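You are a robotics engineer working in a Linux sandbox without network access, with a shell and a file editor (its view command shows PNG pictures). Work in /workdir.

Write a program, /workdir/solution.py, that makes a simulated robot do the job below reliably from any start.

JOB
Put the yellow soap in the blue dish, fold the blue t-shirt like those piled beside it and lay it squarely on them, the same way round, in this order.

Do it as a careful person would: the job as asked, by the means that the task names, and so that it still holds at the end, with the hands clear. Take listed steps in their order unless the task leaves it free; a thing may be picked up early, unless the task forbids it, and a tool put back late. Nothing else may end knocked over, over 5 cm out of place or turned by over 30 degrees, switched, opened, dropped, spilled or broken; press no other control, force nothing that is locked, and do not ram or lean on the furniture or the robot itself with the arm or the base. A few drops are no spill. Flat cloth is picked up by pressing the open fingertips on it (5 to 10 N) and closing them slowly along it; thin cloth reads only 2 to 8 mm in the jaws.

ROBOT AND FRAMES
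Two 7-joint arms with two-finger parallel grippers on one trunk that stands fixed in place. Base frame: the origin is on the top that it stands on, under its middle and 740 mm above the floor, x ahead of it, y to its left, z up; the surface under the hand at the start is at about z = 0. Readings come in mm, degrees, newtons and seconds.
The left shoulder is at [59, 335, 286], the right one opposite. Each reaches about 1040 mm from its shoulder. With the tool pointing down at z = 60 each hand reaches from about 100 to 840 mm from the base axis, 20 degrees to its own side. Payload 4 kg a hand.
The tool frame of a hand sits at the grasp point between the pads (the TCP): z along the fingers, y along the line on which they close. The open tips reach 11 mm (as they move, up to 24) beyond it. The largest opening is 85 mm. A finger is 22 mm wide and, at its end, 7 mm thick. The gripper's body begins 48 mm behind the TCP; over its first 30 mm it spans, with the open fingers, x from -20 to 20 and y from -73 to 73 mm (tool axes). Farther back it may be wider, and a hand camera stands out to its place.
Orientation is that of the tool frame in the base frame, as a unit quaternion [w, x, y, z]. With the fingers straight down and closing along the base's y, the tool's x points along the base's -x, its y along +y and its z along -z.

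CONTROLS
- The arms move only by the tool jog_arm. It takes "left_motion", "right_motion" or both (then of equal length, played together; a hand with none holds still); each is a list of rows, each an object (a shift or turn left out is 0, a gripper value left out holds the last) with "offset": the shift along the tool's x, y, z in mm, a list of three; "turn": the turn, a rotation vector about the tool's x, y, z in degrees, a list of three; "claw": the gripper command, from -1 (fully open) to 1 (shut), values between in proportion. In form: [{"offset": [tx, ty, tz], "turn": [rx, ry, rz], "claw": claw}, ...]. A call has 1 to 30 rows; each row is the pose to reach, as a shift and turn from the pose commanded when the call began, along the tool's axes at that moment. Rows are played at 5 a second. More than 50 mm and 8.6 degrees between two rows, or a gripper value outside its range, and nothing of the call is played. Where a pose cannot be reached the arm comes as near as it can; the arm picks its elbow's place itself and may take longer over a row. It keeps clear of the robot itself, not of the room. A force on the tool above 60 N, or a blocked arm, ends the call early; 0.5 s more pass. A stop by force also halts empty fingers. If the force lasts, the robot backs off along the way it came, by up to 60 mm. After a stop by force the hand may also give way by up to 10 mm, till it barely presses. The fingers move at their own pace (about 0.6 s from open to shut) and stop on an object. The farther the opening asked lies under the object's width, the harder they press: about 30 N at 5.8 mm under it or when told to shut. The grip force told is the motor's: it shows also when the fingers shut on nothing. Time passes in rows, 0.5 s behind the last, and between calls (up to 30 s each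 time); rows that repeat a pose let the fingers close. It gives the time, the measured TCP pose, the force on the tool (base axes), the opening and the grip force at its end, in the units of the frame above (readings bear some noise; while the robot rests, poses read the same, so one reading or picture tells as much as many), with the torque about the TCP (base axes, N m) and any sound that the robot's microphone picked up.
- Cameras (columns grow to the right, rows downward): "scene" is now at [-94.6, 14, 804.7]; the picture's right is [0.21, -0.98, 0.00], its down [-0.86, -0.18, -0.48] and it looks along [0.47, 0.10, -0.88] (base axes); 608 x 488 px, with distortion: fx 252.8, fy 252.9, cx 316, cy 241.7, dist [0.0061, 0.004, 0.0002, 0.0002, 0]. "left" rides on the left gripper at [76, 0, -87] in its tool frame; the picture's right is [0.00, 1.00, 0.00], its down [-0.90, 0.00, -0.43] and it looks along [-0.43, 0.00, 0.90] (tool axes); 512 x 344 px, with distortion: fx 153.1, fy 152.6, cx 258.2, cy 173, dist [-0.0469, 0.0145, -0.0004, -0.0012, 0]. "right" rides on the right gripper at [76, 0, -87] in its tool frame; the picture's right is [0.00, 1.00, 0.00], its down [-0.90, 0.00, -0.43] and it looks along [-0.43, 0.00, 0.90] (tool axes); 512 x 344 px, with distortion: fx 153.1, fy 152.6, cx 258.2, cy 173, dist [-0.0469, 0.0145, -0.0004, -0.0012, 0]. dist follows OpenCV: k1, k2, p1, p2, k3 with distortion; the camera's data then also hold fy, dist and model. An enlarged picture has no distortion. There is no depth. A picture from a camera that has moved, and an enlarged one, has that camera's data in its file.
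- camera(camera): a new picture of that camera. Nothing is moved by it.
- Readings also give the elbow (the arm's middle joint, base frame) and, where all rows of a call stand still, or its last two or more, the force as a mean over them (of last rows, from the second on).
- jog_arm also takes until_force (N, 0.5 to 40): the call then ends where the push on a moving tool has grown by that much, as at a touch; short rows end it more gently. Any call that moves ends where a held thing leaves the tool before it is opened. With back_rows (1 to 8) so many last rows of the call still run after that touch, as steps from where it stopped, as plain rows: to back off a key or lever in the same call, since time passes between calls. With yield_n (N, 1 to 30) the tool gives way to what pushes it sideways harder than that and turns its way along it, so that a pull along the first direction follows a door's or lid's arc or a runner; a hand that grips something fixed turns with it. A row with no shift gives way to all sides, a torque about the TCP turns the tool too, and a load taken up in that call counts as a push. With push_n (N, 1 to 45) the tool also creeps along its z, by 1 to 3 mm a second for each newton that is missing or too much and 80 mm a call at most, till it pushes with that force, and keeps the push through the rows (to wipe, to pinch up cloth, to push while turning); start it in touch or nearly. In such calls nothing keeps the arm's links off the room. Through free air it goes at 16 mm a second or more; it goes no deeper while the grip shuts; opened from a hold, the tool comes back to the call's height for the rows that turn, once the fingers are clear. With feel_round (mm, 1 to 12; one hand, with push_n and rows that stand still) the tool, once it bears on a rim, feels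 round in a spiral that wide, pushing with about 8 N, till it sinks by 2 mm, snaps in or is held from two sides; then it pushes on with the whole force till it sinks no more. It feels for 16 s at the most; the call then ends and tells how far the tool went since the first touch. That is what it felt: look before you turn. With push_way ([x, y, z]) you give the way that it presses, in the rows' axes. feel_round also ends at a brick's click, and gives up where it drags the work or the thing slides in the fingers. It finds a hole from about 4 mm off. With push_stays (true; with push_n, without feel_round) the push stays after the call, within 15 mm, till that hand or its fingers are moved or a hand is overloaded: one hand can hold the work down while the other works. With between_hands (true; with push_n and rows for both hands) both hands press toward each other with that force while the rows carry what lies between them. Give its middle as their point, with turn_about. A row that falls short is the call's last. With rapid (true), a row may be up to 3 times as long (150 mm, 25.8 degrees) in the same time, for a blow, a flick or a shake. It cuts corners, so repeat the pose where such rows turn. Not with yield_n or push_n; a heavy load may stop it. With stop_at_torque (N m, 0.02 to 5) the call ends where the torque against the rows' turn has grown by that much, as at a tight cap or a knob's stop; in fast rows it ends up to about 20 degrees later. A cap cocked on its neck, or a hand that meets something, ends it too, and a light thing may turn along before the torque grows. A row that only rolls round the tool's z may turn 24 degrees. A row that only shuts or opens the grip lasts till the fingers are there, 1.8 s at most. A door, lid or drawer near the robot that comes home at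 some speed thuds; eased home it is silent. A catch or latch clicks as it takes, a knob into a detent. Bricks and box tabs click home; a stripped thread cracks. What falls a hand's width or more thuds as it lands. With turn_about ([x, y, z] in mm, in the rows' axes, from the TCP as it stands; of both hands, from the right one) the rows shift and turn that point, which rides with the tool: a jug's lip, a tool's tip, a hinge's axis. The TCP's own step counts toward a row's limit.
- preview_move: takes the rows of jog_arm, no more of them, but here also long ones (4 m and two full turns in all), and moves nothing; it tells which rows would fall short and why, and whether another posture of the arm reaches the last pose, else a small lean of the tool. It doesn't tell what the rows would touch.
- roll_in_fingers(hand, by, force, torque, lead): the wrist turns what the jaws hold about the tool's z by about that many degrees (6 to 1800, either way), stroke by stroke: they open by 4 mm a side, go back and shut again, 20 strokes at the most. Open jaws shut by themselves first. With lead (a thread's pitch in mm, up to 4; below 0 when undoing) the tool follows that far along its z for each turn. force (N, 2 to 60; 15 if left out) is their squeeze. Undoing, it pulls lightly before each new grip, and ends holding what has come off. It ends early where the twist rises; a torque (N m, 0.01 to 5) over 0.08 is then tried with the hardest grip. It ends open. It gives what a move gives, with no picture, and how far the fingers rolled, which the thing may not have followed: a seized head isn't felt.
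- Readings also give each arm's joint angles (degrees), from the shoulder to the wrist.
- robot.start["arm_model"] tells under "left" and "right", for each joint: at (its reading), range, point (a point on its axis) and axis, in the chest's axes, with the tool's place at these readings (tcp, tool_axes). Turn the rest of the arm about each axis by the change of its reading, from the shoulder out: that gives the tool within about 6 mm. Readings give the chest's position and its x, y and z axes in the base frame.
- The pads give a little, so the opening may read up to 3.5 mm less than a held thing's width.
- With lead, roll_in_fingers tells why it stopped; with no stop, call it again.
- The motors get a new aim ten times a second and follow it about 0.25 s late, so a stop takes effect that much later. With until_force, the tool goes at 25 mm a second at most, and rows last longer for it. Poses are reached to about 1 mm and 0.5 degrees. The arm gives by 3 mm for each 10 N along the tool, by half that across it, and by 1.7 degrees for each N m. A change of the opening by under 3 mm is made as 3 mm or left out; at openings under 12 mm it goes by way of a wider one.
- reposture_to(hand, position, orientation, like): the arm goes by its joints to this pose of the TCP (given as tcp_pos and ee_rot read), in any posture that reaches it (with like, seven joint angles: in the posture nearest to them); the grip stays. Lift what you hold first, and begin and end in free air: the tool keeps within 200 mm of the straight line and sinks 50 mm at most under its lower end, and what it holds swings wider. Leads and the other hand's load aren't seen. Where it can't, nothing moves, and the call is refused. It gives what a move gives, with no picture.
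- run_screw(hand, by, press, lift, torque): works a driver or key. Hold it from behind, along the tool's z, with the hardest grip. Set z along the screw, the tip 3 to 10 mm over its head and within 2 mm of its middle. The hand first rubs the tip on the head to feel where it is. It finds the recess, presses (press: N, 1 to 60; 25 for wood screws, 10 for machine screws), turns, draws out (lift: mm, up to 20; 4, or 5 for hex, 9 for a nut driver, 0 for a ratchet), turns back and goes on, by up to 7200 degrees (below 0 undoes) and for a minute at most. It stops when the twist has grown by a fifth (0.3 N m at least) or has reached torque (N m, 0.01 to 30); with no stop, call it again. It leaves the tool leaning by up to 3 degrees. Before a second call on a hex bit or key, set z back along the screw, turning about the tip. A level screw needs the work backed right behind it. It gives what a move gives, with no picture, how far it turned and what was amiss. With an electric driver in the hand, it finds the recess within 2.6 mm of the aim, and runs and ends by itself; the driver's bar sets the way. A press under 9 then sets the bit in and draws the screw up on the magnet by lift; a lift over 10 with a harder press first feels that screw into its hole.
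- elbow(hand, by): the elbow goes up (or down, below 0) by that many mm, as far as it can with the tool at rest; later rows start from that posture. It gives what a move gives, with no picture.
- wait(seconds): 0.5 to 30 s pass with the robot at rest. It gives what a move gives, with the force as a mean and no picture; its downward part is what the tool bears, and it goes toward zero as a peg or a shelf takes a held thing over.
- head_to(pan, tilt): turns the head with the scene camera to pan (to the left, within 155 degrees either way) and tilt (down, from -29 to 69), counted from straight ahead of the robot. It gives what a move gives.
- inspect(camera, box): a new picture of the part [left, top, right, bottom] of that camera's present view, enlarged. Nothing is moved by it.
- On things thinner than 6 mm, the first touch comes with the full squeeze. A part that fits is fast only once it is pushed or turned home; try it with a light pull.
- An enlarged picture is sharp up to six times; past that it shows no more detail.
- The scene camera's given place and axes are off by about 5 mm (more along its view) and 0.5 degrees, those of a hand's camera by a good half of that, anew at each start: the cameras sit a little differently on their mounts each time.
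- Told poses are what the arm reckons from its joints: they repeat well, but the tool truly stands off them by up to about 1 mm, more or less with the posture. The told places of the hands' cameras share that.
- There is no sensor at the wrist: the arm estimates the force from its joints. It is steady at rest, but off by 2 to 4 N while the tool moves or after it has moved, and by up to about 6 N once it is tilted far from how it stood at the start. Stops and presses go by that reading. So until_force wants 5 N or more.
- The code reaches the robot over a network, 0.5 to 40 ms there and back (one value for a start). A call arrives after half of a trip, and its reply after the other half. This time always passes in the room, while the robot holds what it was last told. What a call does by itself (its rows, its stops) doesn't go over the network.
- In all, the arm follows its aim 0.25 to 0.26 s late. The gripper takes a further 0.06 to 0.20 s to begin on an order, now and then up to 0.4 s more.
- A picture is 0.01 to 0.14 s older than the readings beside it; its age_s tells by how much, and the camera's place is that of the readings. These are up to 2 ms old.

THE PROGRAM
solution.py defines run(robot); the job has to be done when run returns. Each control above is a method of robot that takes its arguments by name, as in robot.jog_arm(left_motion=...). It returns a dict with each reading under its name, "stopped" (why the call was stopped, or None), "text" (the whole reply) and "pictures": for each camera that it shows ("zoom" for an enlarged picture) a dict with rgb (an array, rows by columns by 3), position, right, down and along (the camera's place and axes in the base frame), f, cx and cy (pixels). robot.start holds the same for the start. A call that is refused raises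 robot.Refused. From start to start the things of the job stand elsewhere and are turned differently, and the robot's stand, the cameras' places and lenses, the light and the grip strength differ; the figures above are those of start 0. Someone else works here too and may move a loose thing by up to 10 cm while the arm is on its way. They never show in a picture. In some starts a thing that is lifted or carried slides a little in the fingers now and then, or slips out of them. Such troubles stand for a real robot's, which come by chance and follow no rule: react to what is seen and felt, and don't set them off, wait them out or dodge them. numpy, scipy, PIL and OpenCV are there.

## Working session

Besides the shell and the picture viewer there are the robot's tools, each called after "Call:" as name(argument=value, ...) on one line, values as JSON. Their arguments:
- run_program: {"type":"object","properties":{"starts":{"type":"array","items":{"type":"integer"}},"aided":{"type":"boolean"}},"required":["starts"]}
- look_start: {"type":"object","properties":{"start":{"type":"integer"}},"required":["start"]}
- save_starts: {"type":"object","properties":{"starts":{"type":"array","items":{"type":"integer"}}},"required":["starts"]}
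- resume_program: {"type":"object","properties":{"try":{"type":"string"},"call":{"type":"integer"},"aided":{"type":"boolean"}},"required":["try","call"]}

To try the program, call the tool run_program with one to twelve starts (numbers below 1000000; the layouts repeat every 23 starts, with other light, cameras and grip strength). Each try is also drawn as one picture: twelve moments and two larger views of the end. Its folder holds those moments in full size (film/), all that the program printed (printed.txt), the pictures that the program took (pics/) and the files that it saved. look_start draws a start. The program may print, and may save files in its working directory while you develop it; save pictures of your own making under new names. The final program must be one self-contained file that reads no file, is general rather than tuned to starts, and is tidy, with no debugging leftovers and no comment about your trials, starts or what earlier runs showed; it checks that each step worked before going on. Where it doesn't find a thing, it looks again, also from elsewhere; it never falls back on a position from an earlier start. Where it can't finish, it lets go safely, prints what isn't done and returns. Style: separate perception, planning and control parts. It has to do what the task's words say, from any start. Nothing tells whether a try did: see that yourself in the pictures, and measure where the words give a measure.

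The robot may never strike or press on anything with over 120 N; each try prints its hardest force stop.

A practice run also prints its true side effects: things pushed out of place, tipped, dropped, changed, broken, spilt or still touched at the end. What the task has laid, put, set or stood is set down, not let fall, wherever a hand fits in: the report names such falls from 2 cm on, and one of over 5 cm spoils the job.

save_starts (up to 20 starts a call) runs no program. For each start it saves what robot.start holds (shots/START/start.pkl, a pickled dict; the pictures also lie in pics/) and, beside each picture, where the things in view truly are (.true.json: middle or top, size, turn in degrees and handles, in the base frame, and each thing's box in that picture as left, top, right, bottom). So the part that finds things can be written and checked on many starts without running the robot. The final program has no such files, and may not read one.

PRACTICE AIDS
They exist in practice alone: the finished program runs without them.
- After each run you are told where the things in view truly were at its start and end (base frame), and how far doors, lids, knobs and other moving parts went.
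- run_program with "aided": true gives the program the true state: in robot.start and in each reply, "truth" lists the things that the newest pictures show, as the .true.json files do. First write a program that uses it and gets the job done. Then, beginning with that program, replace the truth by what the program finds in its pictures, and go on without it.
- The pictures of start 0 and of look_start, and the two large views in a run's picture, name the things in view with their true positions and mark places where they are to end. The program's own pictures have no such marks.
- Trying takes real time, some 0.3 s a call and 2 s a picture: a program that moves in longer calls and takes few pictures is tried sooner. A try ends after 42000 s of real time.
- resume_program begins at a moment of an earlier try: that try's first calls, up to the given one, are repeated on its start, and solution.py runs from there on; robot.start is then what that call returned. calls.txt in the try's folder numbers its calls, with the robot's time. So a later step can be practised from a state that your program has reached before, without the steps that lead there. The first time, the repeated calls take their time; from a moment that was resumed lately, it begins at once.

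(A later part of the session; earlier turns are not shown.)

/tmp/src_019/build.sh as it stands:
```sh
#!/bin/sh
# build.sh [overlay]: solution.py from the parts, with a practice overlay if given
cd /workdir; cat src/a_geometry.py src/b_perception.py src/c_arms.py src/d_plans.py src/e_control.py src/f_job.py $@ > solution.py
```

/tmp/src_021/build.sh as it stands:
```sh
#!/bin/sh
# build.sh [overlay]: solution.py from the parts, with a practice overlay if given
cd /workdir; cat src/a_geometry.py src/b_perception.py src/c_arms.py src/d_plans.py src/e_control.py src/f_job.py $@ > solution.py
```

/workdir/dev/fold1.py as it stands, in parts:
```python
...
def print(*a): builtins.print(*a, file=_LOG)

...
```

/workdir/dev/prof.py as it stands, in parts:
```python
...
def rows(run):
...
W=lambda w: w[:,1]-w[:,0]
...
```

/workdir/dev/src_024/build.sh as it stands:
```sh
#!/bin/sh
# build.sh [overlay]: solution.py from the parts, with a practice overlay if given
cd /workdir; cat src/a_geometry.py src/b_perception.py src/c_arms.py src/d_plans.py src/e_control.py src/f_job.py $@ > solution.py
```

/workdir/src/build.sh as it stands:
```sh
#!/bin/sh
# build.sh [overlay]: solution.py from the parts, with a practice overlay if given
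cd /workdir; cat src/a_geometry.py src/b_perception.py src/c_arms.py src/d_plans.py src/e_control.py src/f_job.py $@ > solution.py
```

View /workdir/dev/m.png

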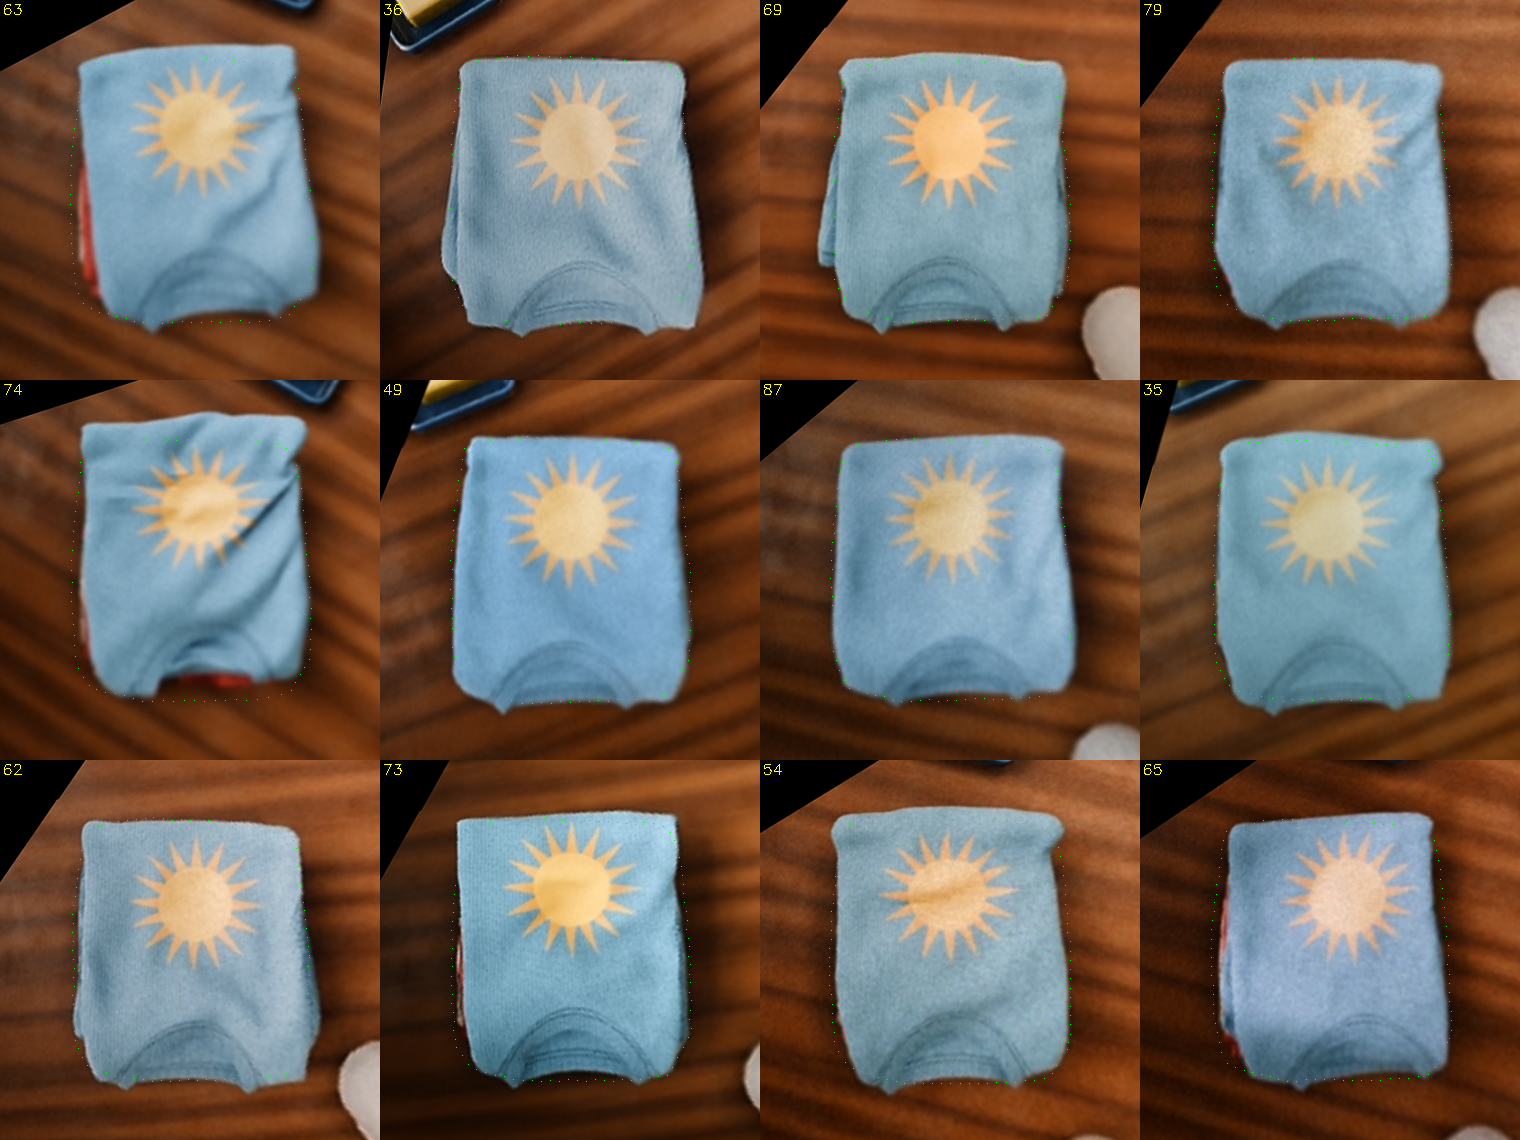

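```bash
cd /workdir; tail -32 runs/027_start74/log.txt | cut -c1-260; cat dev/leans.py; cat dev/prof.py
```

```text
92 jog t=253.5 real=2306 R[247, 5, 131] F[1, 0, -1] w=85.3 g=0.0 E119 
93 rep t=255.1 real=2312 R[245, 5, 131] F[0, 0, 0] w=85.3 g=0.0 E119 
94 jog t=256.6 real=2336 R[246, 6, 30] F[2, 1, 1] w=85.3 g=0.3 E119 
95 jog t=263.0 real=2748 R[437, 100, 19] F[-5, -1, 9] w=86.7 g=4.6 E119 push_n 
96 jog t=264.1 real=2779 R[437, 98, 108] F[2, 0, -2] w=85.3 g=0.0 E119 stopped in row 3 (right hand): the held thing left the tool; the commanded pose is now the measured one
97 jog t=268.9 real=2791 R[498, -219, 174] F[1, 0, -1] w=85.3 g=0.1 E119 
98 jog t=273.4 real=2801 R[392, -431, 232] F[1, 1, 0] w=85.3 g=0.1 E119 
99 rep t=274.8 real=2804 R[392, -431, 233] F[1, 0, 1] w=85.3 g=0.0 E119 
100 jog t=278.3 real=2811 L[392, 100, 304] F[2, 0, -2] w=85.3 g=0.0 E196 
101 rep t=279.9 real=2816 L[392, 100, 305] F[1, 1, -1] w=85.3 g=0.1 E174 
SEEN blue t-shirt [448, 104] [0, 252, 210] truth {'centre': [433, 99, 12], 'corners': [[325, 6, 9], [545, 3, 8], [559, 179, 13], [334, 205, 8]], 'top_z': 34, 'own_corners': [[553, 70, 4], [552, 118, 4], [454, 44, 6], [461, 162, 9]], 'lies_open': 0, 'neck': [55
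103 jog t=285.0 real=2827 L[220, 514, 292] F[2, 1, -2] w=85.3 g=0.0 E14 
104 rep t=291.0 real=2840 L[219, 514, 294] F[-1, 3, -2] w=85.3 g=0.1 E177 
SEEN pile [249, 544] [31, 233, 211] truth {'centre': [248, 542, 31], 'size': [215, 244, 21], 'yaw': 122, 'tilt': 0, 'foot_top_z': [21, 41]}
106 jog t=297.7 real=2859 L[338, 169, 132] F[2, 1, -1] w=54.1 g=0.1 E122 
107 rep t=304.5 real=2878 L[340, 169, 132] F[1, 2, -2] w=54.1 g=0.0 E202 
108 jog t=310.3 real=2899 R[333, 33, 134] F[1, -1, 0] w=54.4 g=0.0 E202 
109 rep t=312.1 real=2906 R[334, 33, 134] F[1, 0, 0] w=54.4 g=0.1 E202 
110 jog t=313.7 real=2938 L[339, 169, 31] F[2, 0, 1] w=54.1 g=0.2 R[334, 34, 34] F[1, 1, 2] w=54.4 g=0.1 E284 
111 jog t=317.2 real=3187 L[365, 167, 32] F[0, 0, 8] w=7.1 g=36.1 R[358, 35, 33] F[-2, 1, 8] w=7.5 g=21.2 E293 push_n 
112 jog t=318.0 real=3252 L[366, 168, 51] F[2, -2, -3] w=6.8 g=36.0 R[362, 29, 48] F[2, 2, 1] w=7.1 g=20.2 E279 
113 jog t=323.9 real=3714 L[244, 615, 314] F[3, -1, -2] w=6.8 g=34.6 R[307, 489, 306] F[0, 4, 0] w=7.1 g=19.6 E84 
114 jog t=329.2 real=4295 L[309, 652, 81] F[-1, -2, 0] w=6.8 g=34.1 R[363, 520, 84] F[0, 3, 1] w=7.1 g=19.5 E305 
115 jog t=331.8 real=4470 L[340, 672, 164] F[1, 0, -4] w=40.8 g=0.0 R[392, 537, 182] F[1, 0, 3] w=40.1 g=0.1 E298 
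116 jog t=337.6 real=4489 R[634, 7, 205] F[1, 2, 0] w=85.3 g=0.1 E299 
117 jog t=342.5 real=4504 R[391, -431, 233] F[2, 0, 0] w=85.3 g=0.0 E299 
118 rep t=344.1 real=4511 R[392, -431, 233] F[-1, 1, 1] w=85.3 g=0.0 E299 
119 jog t=347.5 real=4523 L[219, 511, 300] F[2, 1, -2] w=85.3 g=0.0 E14 
120 rep t=354.1 real=4546 L[220, 511, 299] F[2, 0, -3] w=85.3 g=0.1 E175 
SEEN blue t-shirt [268, 553] [0, 296, 280] truth {'centre': [274, 555, 58], 'corners': [[117, 555, 51], [216, 411, 52], [405, 520, 60], [308, 687, 70]], 'top_z': 84, 'own_corners': [[223, 452, 44], [188, 546, 45], [239, 483, 62], [224, 574, 55]], 'lies_open': 
122 jog t=357.0 real=4556 L[391, 431, 233] F[0, 1, -1] w=85.3 g=0.0 E206 
123 rep t=359.8 real=4564 L[391, 431, 233] F[1, -1, -1] w=85.3 g=0.1 E145 
import sys, pickle, glob, json
sys.path.insert(0,'/workdir')
from solution import *
r=lambda x: np.round(x).astype(int).tolist()
for s in range(20):
    st=pickle.load(open(f'/workdir/shots/{s}/start.pkl','rb')); arms={h:Arm(st,h) for h in HANDS}
    T={}
    for f in glob.glob(f'/workdir/shots/{s}/**/*.true.json',recursive=True):
        d=json.load(open(f))
        for t in (d if isinstance(d,list) else d.get('things',[])): T[t['name']]=t
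    p=T.get('folded red t-shirt')
    if not p: print(s,'no pile'); continue
    pile=Box(flat(p['centre']),p['yaw']-90,236,212,41); packet=Box(np.array([430.,100,0]),0,238,202,20)
    outline=np.array([packet.point(u,v)[:2] for u in (-119,119) for v in np.linspace(-100,100,50)])
    out=[]
    for h in HANDS:
        P=plan_lay(arms,h,packet,outline,pile); o=[]
        for k,pose in zip((packet,packet,None,pile,pile,pile,pile),(P.reach[-1],P.carry[2],P.carry[3],P.carry[4],P.carry[5],P.carry[-4],P.carry[-1])):
            k=k or Frame(np.zeros(3),pile.yaw/2); z=pose.rotation.apply(UP)
            o.append(r([math.degrees(math.asin(z@k.across)),math.degrees(math.atan2(-z@k.along,-z[2]))]))
        out.append(o)
    print(s,r(pile.origin[:2]),r(pile.yaw),'L',out[0][3:],'R',out[1][2:])
"""prof.py RUNS: width profile on the table and on the pile"""
import sys, glob, pickle, re
sys.path.insert(0,'/workdir/dev')
from cl import *
r=lambda x: np.round(x).astype(int).tolist()
def sides(box,o,u,du=18):
    L=box.local(o); m=np.abs(L[:,0]-u)<du
    if m.sum()<4: return np.array([np.nan,np.nan])
    v=L[m,1]; return np.array([np.percentile(v[v<0],20),np.percentile(v[v>0],80)])
def rows(run):
    for d in sorted(glob.glob(f'/workdir/runs/{run}_start*'),key=lambda d:int(d.split('start')[-1])):
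        fs=sorted(glob.glob(d+'/cloth*.pkl'),key=lambda f:int(f.split('cloth')[-1][:-4]))
        if len(fs)<6: continue
        S,H,A,B=(pickle.load(open(f,'rb')) for f in (fs[-4],fs[-3],fs[-2],fs[-1]))
        pi=B['truth']['folded red t-shirt']; P=Frame(flat(pi['centre']),pi['yaw']-90)
        try:
            st,a,b=(find_cloth(TopView(X['picture'],X['balls'],X['height'])) for X in (S,A,B))
            ps=fit_box(st.patch,0); pa=fit_packet(a.patch,0); pb=fit_packet(b.patch,P.yaw)
        except Exception as e: print(d,e); continue
        ts,ta,tb=(X['truth']['blue t-shirt'] for X in (S,A,B))
        o=pb.local(b.patch.outline); body=o[o[:,0]>-pb.length/2]; log=open(d+'/log.txt').read()
        g=re.findall(r'w=([\d.]+) g=([\d.]+).* w=([\d.]+) g=([\d.]+).*push_n',log)
        yield dict(s=int(d.split('start')[-1]),run=run,yaw=P.yaw,pa=pa,pb=pb,P=P,grip=np.array(g[-1],float),
            ws=np.array([sides(ps,st.patch.outline,u) for u in (-190,0,200)]),
            wa=np.array([sides(pa,a.patch.outline,u) for u in (-85,0,70)]),wb=np.array([sides(pb,b.patch.outline,u) for u in (85,0,-70)]),
            oa=pa.local(np.array(ta['own_corners'])),na=pa.local(np.array(ta['neck'])),ob=pb.local(np.array(tb['own_corners'])),nb=pb.local(np.array(tb['neck'])),np_=P.local(np.array(tb['neck'])),
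            stick=np.array([-body[:,1].min()-pb.width/2, body[:,1].max()-pb.width/2]),top=tb['top_z'],off=P.local(pb.origin),
            ext=P.extents(b.patch.outline),fill=b.patch.area/np.prod([b.patch.box().length,b.patch.box().width]),tag=(re.findall(r'VARIANT (.*)',log) or [''])[0])
W=lambda w: w[:,1]-w[:,0]
def show(q):
    print(q['run'],'%3d'%q['s'],'yaw%4d'%q['yaw'],'strip',r(W(q['ws'])),'table',r(W(q['wa'])),'slv',r(q['oa'][2:,1]),'| pile',r(W(q['wb'])),'R',r(-q['wb'][2,0]+q['wb'][0,0]),'L',r(q['wb'][2,1]-q['wb'][0,1]),'slv',r(q['ob'][2:,1]),'hem',r(q['ob'][:2,1]),'st',r(q['stick']),'n',r([q['nb'][1],q['np_'][1]]),'off',r(q['off']),'len',r(q['pb'].length),'fill %.2f'%q['fill'],'z',round(q['top']),'g',r(q['grip'][1]),q['tag'])
if __name__=='__main__':
  for run in sys.argv[1:]:
    R=list(rows(run))
    for q in R: show(q)
    print(' mean strip',r(np.mean([W(q['ws']) for q in R],0)),'table',r(np.mean([W(q['wa']) for q in R],0)),'pile',r(np.mean([W(q['wb']) for q in R],0)),r(np.std([W(q['wb']) for q in R],0)))
```

```bash
cd /workdir; cp dev/solution_024.py /tmp/s024.py; src/build.sh; python dev/leans.py; for r in 019 020 021 022 023; do python dev/prof.py $r 2>/dev/null | awk '{print}' | cut -c1-200 | grep -E "yaw +(1[5-9]|2[0-9]|3[0-9])"; done; ls runs/027_start74; ls runs/027_start74/film
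```

```text
0 [199, 526] 5 L [[0, 0], [0, 0], [0, 14], [0, 30]] R [[28, 0], [32, 0], [32, 70], [28, 14], [36, 22]]
1 [231, 545] 8 L [[0, 0], [0, 0], [0, 14], [0, 30]] R [[28, 0], [34, -10], [36, 36], [32, 10], [40, 10]]
2 [266, 541] -14 L [[0, 0], [0, 0], [0, 14], [0, 30]] R [[28, 0], [34, 0], [32, 30], [28, 14], [28, 28]]
3 [265, 534] -22 L [[0, 0], [0, 0], [0, 14], [0, 30]] R [[28, 0], [32, 0], [28, 34], [28, 14], [28, 30]]
4 [231, 537] -8 L [[0, 0], [0, 0], [0, 14], [0, 30]] R [[28, 0], [32, 0], [28, 40], [28, 14], [30, 28]]
5 [248, 542] 32 L [[0, 0], [0, 0], [0, 14], [0, 30]] R [[28, 0], [36, -24], [28, -2], [34, -8], [34, -26]]
6 [268, 514] -15 L [[0, 0], [0, 0], [0, 14], [0, 30]] R [[28, 0], [30, 0], [26, 30], [28, 14], [28, 30]]
7 [263, 469] -7 L [[0, 0], [0, 0], [0, 14], [0, 30]] R [[28, 0], [28, 0], [20, 46], [28, 14], [28, 30]]
8 [261, 531] 14 L [[0, 0], [0, 0], [0, 14], [0, 30]] R [[28, 0], [34, -12], [30, 10], [34, 8], [42, 2]]
9 [249, 512] -4 L [[0, 0], [0, 0], [0, 14], [0, 30]] R [[28, 0], [30, 0], [28, 44], [28, 14], [32, 28]]
10 [210, 531] 1 L [[0, 0], [0, 0], [0, 14], [0, 30]] R [[28, 0], [32, 0], [30, 70], [28, 14], [34, 22]]
11 [252, 528] 5 L [[0, 0], [0, 0], [0, 14], [0, 30]] R [[28, 0], [32, -8], [32, 28], [30, 14], [38, 14]]
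12 [243, 542] -23 L [[0, 0], [0, 0], [0, 14], [0, 30]] R [[28, 0], [32, 4], [26, 42], [28, 14], [28, 30]]
13 [252, 561] -30 L [[0, 0], [0, 0], [0, 14], [0, 30]] R [[28, 0], [34, 10], [28, 46], [28, 16], [28, 30]]
14 [220, 522] 15 L [[0, 0], [0, 0], [0, 14], [0, 30]] R [[28, 0], [34, -6], [38, 52], [30, 10], [38, 4]]
15 [268, 560] -20 L [[0, 0], [0, 0], [0, 14], [0, 30]] R [[28, 0], [36, 0], [32, 36], [30, 14], [28, 30]]
16 [227, 518] -6 L [[0, 0], [0, 0], [0, 14], [0, 30]] R [[28, 0], [30, 0], [26, 62], [28, 14], [30, 30]]
17 [247, 552] 23 L [[0, 0], [0, 0], [0, 14], [0, 30]] R [[28, 0], [36, -20], [30, 2], [36, -2], [40, -16]]
18 [238, 541] 11 L [[0, 0], [0, 0], [0, 14], [0, 30]] R [[28, 0], [36, -8], [36, 30], [32, 8], [42, 8]]
19 [248, 544] 15 L [[0, 0], [0, 0], [0, 14], [0, 30]] R [[28, 0], [36, -12], [34, 14], [34, 6], [42, -2]]
019  14 yaw  15 strip [199, 202, 201] table [201, 200, 197] slv [-55, 72] | pile [197, 209, 216] R 12 L 7 slv [-49, 31] hem [-71, 37] st [6, 3] n [-7, 5] off [7, 4] len 244 fill 0.89 z 83 g 17 
019  19 yaw  15 strip [208, 207, 198] table [209, 206, 207] slv [-33, 56] | pile [205, 213, 209] R 0 L 5 slv [-22, 48] hem [-43, 67] st [4, 13] n [-12, -28] off [8, -9] len 252 fill 0.87 z 83 g 12 
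020   5 yaw  32 strip [186, 194, 187] table [199, 190, 187] slv [-44, 75] | pile [194, 202, 200] R 1 L 5 slv [-39, 82] hem [-42, 56] st [1, 3] n [-12, -36] off [22, -11] len 237 fill 0.89 z 82 g 17 
020  17 yaw  23 strip [209, 207, 200] table [207, 200, 196] slv [-54, 49] | pile [204, 216, 221] R 8 L 9 slv [-51, 36] hem [-72, 48] st [4, 4] n [-4, -7] off [14, 5] len 239 fill 0.90 z 80 g 18 
020  19 yaw  15 strip [208, 206, 205] table [207, 207, 204] slv [-50, 56] | pile [202, 215, 221] R 7 L 11 slv [-31, 44] hem [-57, 65] st [4, 6] n [-2, -14] off [15, -10] len 244 fill 0.89 z 88 g 18 
021   5 yaw  32 strip [-9223372036854775808, 201, -9223372036854775808] table [221, 212, 197] slv [-20, 51] | pile [201, 211, 224] R 7 L 16 slv [-21, 50] hem [-71, 63] st [9, 7] n [-9, -14] off [10, -
021  14 yaw  15 strip [-9223372036854775808, 208, -9223372036854775808] table [217, 213, 199] slv [-41, 40] | pile [194, 214, 220] R 10 L 16 slv [-39, 40] hem [-63, 57] st [6, 6] n [3, 4] off [13, 2] 
021  17 yaw  23 strip [-9223372036854775808, 209, -9223372036854775808] table [218, 216, 202] slv [-23, 19] | pile [201, 216, 220] R 13 L 7 slv [-23, 18] hem [-60, 54] st [7, 2] n [-14, -14] off [7, 4
021  19 yaw  15 strip [-9223372036854775808, 209, -9223372036854775808] table [215, 214, 200] slv [-34, 42] | pile [199, 211, 219] R 8 L 12 slv [-34, 43] hem [-77, 47] st [7, 8] n [-4, -8] off [4, -5]
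022   5 yaw  32 strip [195, 199, 195] table [200, 200, 194] slv [-33, 64] | pile [201, 212, 218] R 0 L 18 slv [-36, 55] hem [-61, 51] st [4, 7] n [-8, -23] off [11, -5] len 239 fill 0.88 z 82 g 19 
022  14 yaw  15 strip [206, 201, 196] table [200, 203, 198] slv [-45, 59] | pile [195, 208, 217] R 6 L 16 slv [-39, 34] hem [-56, 57] st [4, 7] n [-4, -3] off [7, 3] len 237 fill 0.89 z 81 g 23 
022  17 yaw  23 strip [195, 194, 195] table [193, 188, 184] slv [-65, 71] | pile [191, 201, 205] R 7 L 7 slv [-63, 57] hem [-70, 55] st [3, 2] n [-9, -8] off [4, 7] len 242 fill 0.91 z 82 g 19 
023  28 yaw  32 strip [201, 203, 202] table [202, 198, 191] slv [-58, 54] | pile [207, 225, 232] R 11 L 14 slv [-48, 27] hem [-90, 49] st [6, 5] n [9, 21] off [7, 6] len 250 fill 0.86 z 85 g 14 
023  42 yaw  15 strip [206, 207, 204] table [207, 205, 196] slv [-45, 42] | pile [217, 215, 220] R 0 L 3 slv [-43, 31] hem [-75, 58] st [2, 2] n [1, 7] off [3, 6] len 251 fill 0.91 z 83 g 14 
calls.txt
cloth1.pkl
cloth2.pkl
cloth3.pkl
cloth4.pkl
cloth5.pkl
cloth6.pkl
film
film.png
log.txt
pics
printed.txt
solution.py
swing.pkl
00_0s.png
01_25s.png
02_64s.png
03_82s.png
04_98s.png
05_123s.png
06_149s.png
07_186s.png
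08_210s.png
09_242s.png
10_304s.png
11_360s.png
```

```bash
cd /workdir; grep -n -A40 "SEEN blue t-shirt" runs/027_start65/log.txt | sed -n 1,36p | cut -c1-250; cat dev/cl.py; python dev/cl.py 027 4 380 330 0,1,2,3 65 87
```

```text
42:SEEN blue t-shirt [322, 57] [0, 510, 552] truth {'centre': [301, 69, 2], 'corners': [[155, 334, 3], [194, -213, 3], [573, -94, 3], [547, 270, 2]], 'top_z': 7, 'own_corners': [[547, 270, 2], [573, -94, 3], [194, -213, 3], [155, 334, 3]], 'lies_open
43-46 jog t=121.3 real=354 R[558, -90, 126] F[0, 0, 0] w=39.5 g=0.0 E110 
44-47 rep t=123.9 real=360 R[558, -90, 127] F[0, 0, 1] w=39.5 g=0.0 E110 
45-48 jog t=127.8 real=372 L[240, -195, 126] F[0, 1, 1] w=40.2 g=0.0 E263 
46-49 rep t=129.7 real=377 L[238, -196, 127] F[0, 2, 0] w=40.2 g=0.0 E197 
47-50 jog t=131.2 real=388 L[239, -196, 26] F[0, 2, 0] w=40.2 g=0.1 R[558, -90, 26] F[0, 1, 0] w=39.5 g=0.0 E211 
48-51 jog t=134.1 real=568 L[229, -184, 25] F[1, 1, 6] w=3.5 g=4.1 R[559, -72, 26] F[1, -1, 6] w=5.2 g=7.6 E203 push_n 
49-52 jog t=135.2 real=668 L[224, -235, 30] F[1, 1, -1] w=3.5 g=3.5 R[556, -126, 31] F[-1, 0, 1] w=4.9 g=6.2 E189 
50-53 jog t=138.1 real=866 L[216, 44, 35] F[1, 2, 1] w=2.4 g=34.0 R[546, -16, 36] F[1, 1, 1] w=4.9 g=6.6 E230 
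51-54 jog t=140.6 real=963 L[216, 80, 122] F[1, 1, 0] w=40.2 g=0.1 R[541, 19, 121] F[0, 0, 0] w=39.9 g=0.1 E182 
52-55 jog t=145.0 real=975 R[392, -431, 232] F[0, 1, 0] w=85.0 g=0.1 E183 
53-56 rep t=148.4 real=986 R[392, -431, 234] F[1, 1, 1] w=85.0 g=0.1 E183 
54-57 jog t=151.3 real=995 L[297, 49, 458] F[0, 2, 0] w=85.0 g=0.1 E127 
55:SEEN blue t-shirt [323, 93] [0, 500, 378] truth {'centre': [304, 49, 4], 'corners': [[163, 284, 2], [89, -82, 7], [568, -68, 11], [554, 211, 2]], 'top_z': 32, 'own_corners': [[554, 211, 2], [557, 3, 17], [182, 70, 9], [163, 284, 2]], 'lies_open': 
56-59 jog t=156.6 real=1014 L[538, 202, 129] F[1, 1, 0] w=39.5 g=0.1 E313 
57-60 rep t=159.8 real=1025 L[536, 202, 127] F[0, 2, 0] w=39.5 g=0.1 E390 
58-61 jog t=165.5 real=1044 R[208, 262, 126] F[1, 1, 1] w=40.9 g=0.1 E390 
59-62 rep t=166.9 real=1051 R[208, 263, 126] F[0, 0, 0] w=40.9 g=0.1 E390 
60-63 jog t=168.6 real=1075 L[536, 202, 26] F[1, 1, 1] w=39.5 g=0.0 R[207, 262, 27] F[-1, 0, 1] w=40.9 g=0.1 E416 
61-64 jog t=171.5 real=1197 L[538, 185, 25] F[1, 4, 7] w=3.8 g=8.0 R[200, 250, 26] F[1, 2, 6] w=4.9 g=6.9 E422 push_n 
62-65 jog t=172.4 real=1239 L[536, 179, 31] F[1, 3, 0] w=3.8 g=7.4 R[196, 242, 31] F[1, 1, 1] w=4.9 g=6.9 E430 
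63-66 jog t=175.3 real=1380 L[540, 64, 37] F[0, 2, 1] w=3.8 g=7.8 R[225, -36, 37] F[1, 0, 2] w=4.5 g=6.5 E455 
64-67 jog t=178.0 real=1472 L[541, 29, 122] F[2, 1, 2] w=39.9 g=0.1 R[229, -72, 121] F[0, -1, 2] w=40.2 g=0.0 E440 
65-68 jog t=183.1 real=1485 R[391, -431, 235] F[0, 1, 1] w=85.0 g=0.2 E440 
66-69 rep t=184.8 real=1488 R[392, -431, 233] F[0, 0, 0] w=85.0 g=0.0 E440 
67-70 rep t=187.9 real=1497 L[541, 29, 121] F[1, 2, 0] w=39.9 g=0.0 E342 
68-71 jog t=190.8 real=1504 L[302, 13, 459] F[1, 2, 0] w=85.0 g=0.1 E145 
69:SEEN blue t-shirt [325, 6] [0, 498, 220] truth {'centre': [310, 6, 7], 'corners': [[65, 65, 2], [91, -77, 7], [569, -65, 10], [560, 115, 13]], 'top_z': 31, 'own_corners': [[561, 36, 18], [560, 3, 17], [187, 63, 13], [205, -95, 19]], 'lies_open': 0
70-73 jog t=197.7 real=1528 L[555, 95, 127] F[0, 2, 0] w=52.5 g=0.1 E341 
71-74 rep t=200.1 real=1535 L[557, 94, 129] F[1, 1, 0] w=52.5 g=0.1 E304 
72-75 jog t=204.7 real=1549 R[563, -48, 129] F[0, 0, 1] w=52.5 g=0.0 E304 
73-76 rep t=206.6 real=1555 R[563, -47, 129] F[0, 0, 0] w=52.5 g=0.0 E305 
74-77 jog t=208.2 real=1571 L[557, 94, 29] F[0, 2, 1] w=52.5 g=0.1 R[564, -49, 28] F[1, 0, 2] w=52.5 g=0.0 E334 
75-79 jog t=211.8 real=1741 L[534, 91, 27] F[2, 1, 6] w=4.5 g=34.3 R[540, -47, 28] F[3, 1, 7] w=4.5 g=34.6 E320 push_n 
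76-80 jog t=212.9 real=1805 L[578, 97, 34] F[1, 1, -1] w=4.5 g=33.5 R[584, -48, 33] F[-1, 1, 1] w=3.8 g=34.1 E322 
77-SWING 0.6 neck shift -4.7
"""cl.py RUN cols scale which(1-based, or -1 last) starts... : top views of the cloth sightings"""
import sys, pickle, glob, os
sys.path.insert(0,'/workdir/dev')
exec(open('/workdir/src/a_geometry.py').read()+open('/workdir/src/b_perception.py').read()+open('/workdir/dev/extra.py').read())
from ortho import project
def crop(p,c,yaw,z,r,s):
    F=Frame(flat(c),yaw); U,W=np.meshgrid(np.arange(r,-r,-1/s),np.arange(r,-r,-1/s),indexing='ij')
    uv=np.nan_to_num(project(p,F.origin+U[...,None]*F.along+W[...,None]*F.across+z*UP),nan=-9).astype(np.float32)
    im=cv2.remap(p['rgb'],uv[...,0],uv[...,1],cv2.INTER_CUBIC)
    return im,lambda P:tuple(int(round((r-a)*s)) for a in F.local(P)[::-1])
if __name__=='__main__':
    run,cols,size,r=sys.argv[1],int(sys.argv[2]),int(sys.argv[3]),float(sys.argv[4]); ims=[]
    for s in sys.argv[6:]:
        fs=sorted(glob.glob(f'/workdir/runs/{run}_start{s}/cloth*.pkl'),key=lambda f:int(f.split('cloth')[-1][:-4]))
        for k in map(int,sys.argv[5].split(',')):
            if not fs or k>len(fs): continue
            D=pickle.load(open(fs[k-1 if k>0 else k],'rb')); pi=D['truth']['folded red t-shirt']; c=D['box'][0]; yaw=0
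            on=np.linalg.norm(c[:2]-pi['centre'][:2])<120
            if on: c,yaw=pi['centre'],pi['yaw']-90
            im,px=crop(D['picture'],c,yaw,D['height'],r,size/2/r); im=cv2.resize(im,(size,size))
            g=im.astype(np.float32); m=np.percentile(g[size//3:2*size//3,size//3:2*size//3,1],70); im=np.clip(255*(g/m*0.8)**1.6,0,255).astype(np.uint8)
            if on:
                for q in Box(flat(c),yaw,244,215).corners(): cv2.drawMarker(im,px(q),(0,255,0),cv2.MARKER_CROSS,9)
            t=D['truth']['blue t-shirt']
            cv2.putText(im,f"{s}:{k} z{t.get('top_z','')}",(2,12),0,.45,(255,255,0)); ims.append(im)
    while len(ims)%cols: ims.append(ims[0]*0)
    cv2.imwrite('/workdir/dev/m.png',np.vstack([np.hstack(ims[i:i+cols]) for i in range(0,len(ims),cols)])[:,:,::-1])
```

View /workdir/dev/m.png

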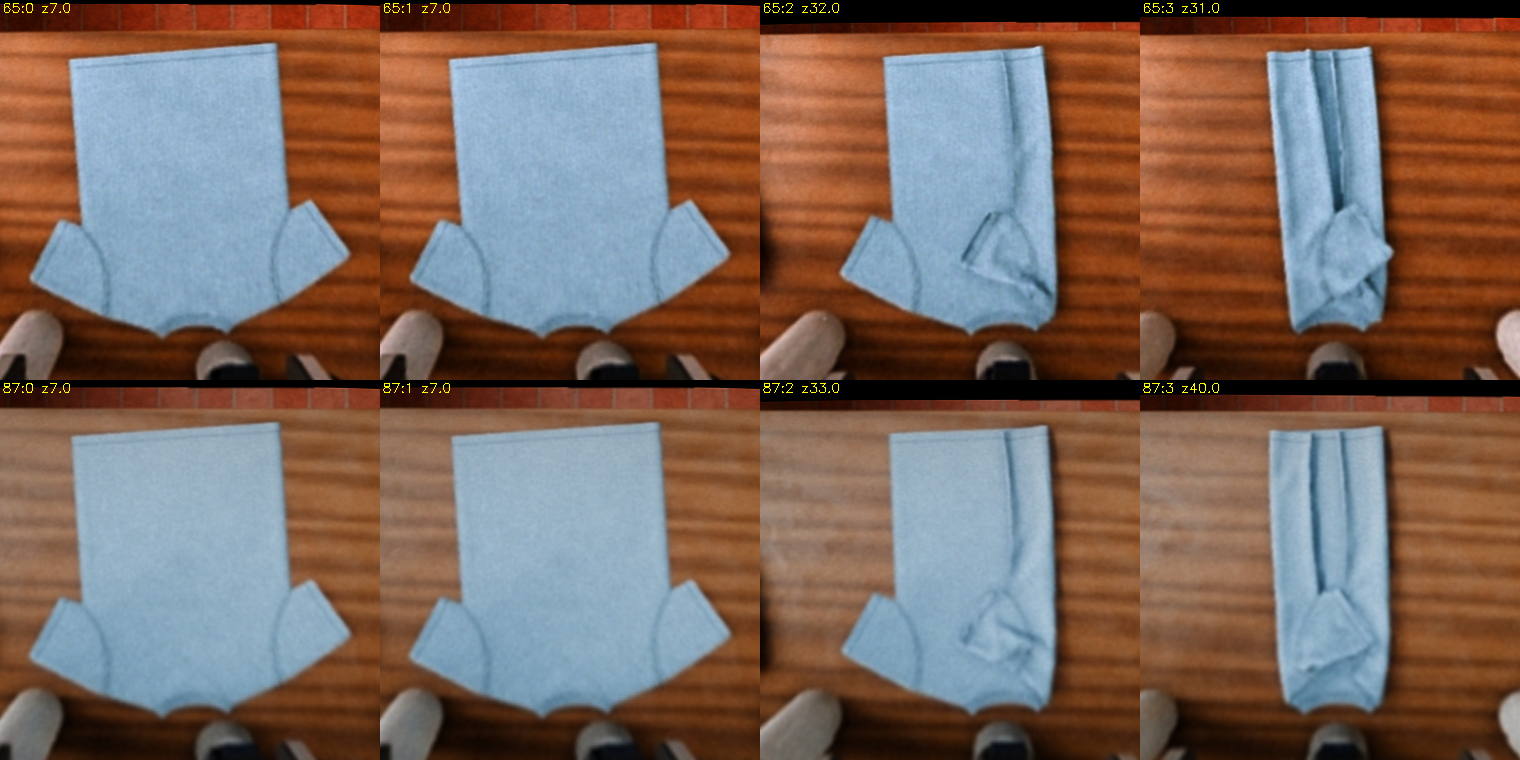

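```bash
cd /workdir; cat > dev/cmp.py <<'EOF'
"""cmp.py RUNS: summary numbers per run"""
import sys; sys.path.insert(0,'/workdir/dev')
from prof import *
np.set_printoptions(precision=1,suppress=True,linewidth=200)
for run in sys.argv[1:]:
    R=list(rows(run)); 
    for tag in sorted({q['tag'] for q in R}):
        Q=[q for q in R if q['tag']==tag]
        A=np.array([[*W(q['ws']),*W(q['wa']),*W(q['wb']),q['na'][1],q['nb'][1],q['np_'][1],q['stick'].max(),q['fill']*100,q['top'],*q['off']] for q in Q])
        print(run,tag,len(Q),'strip/table/pile/neck a,b,pile/stick/fill/top/off')
        print('  mean',np.nanmean(A,0)); print('  sd  ',np.nanstd(A,0))
EOF
python dev/cmp.py 022 023 027 2>&1 | grep -v Warn
```

```text
022  12 strip/table/pile/neck a,b,pile/stick/fill/top/off
  mean [201.1 200.9 196.8 202.2 200.2 194.5 203.  212.8 219.   -4.6  -2.6  -1.3   7.4  88.8  82.3   5.6   0.2]
  sd   [ 8.6  6.2  5.4  5.7  5.9  6.7  8.2 10.8 13.8  3.7  7.5 11.4  2.9  1.5  2.9  3.6  7.6]
023  12 strip/table/pile/neck a,b,pile/stick/fill/top/off
  mean [203.5 204.3 202.1 203.8 202.1 196.8 205.6 215.3 221.3  -2.7  -0.7  -0.8   7.4  88.4  82.8   4.6   0. ]
  sd   [ 6.3  4.4  3.7  3.7  3.2  2.7  5.4  5.9  7.6  4.4  6.7 11.9  2.4  1.4  3.2  3.3  3.5]
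027  12 strip/table/pile/neck a,b,pile/stick/fill/top/off
  mean [182.3 198.7 199.5 202.7 197.9 190.  198.9 208.1 212.2  -5.   -1.6  -5.    6.   88.9  80.6   3.7  -0.3]
  sd   [5.5 5.9 4.9 4.7 4.2 4.8 4.9 6.9 9.6 4.7 5.6 9.8 2.  1.5 3.  6.1 3.2]
```

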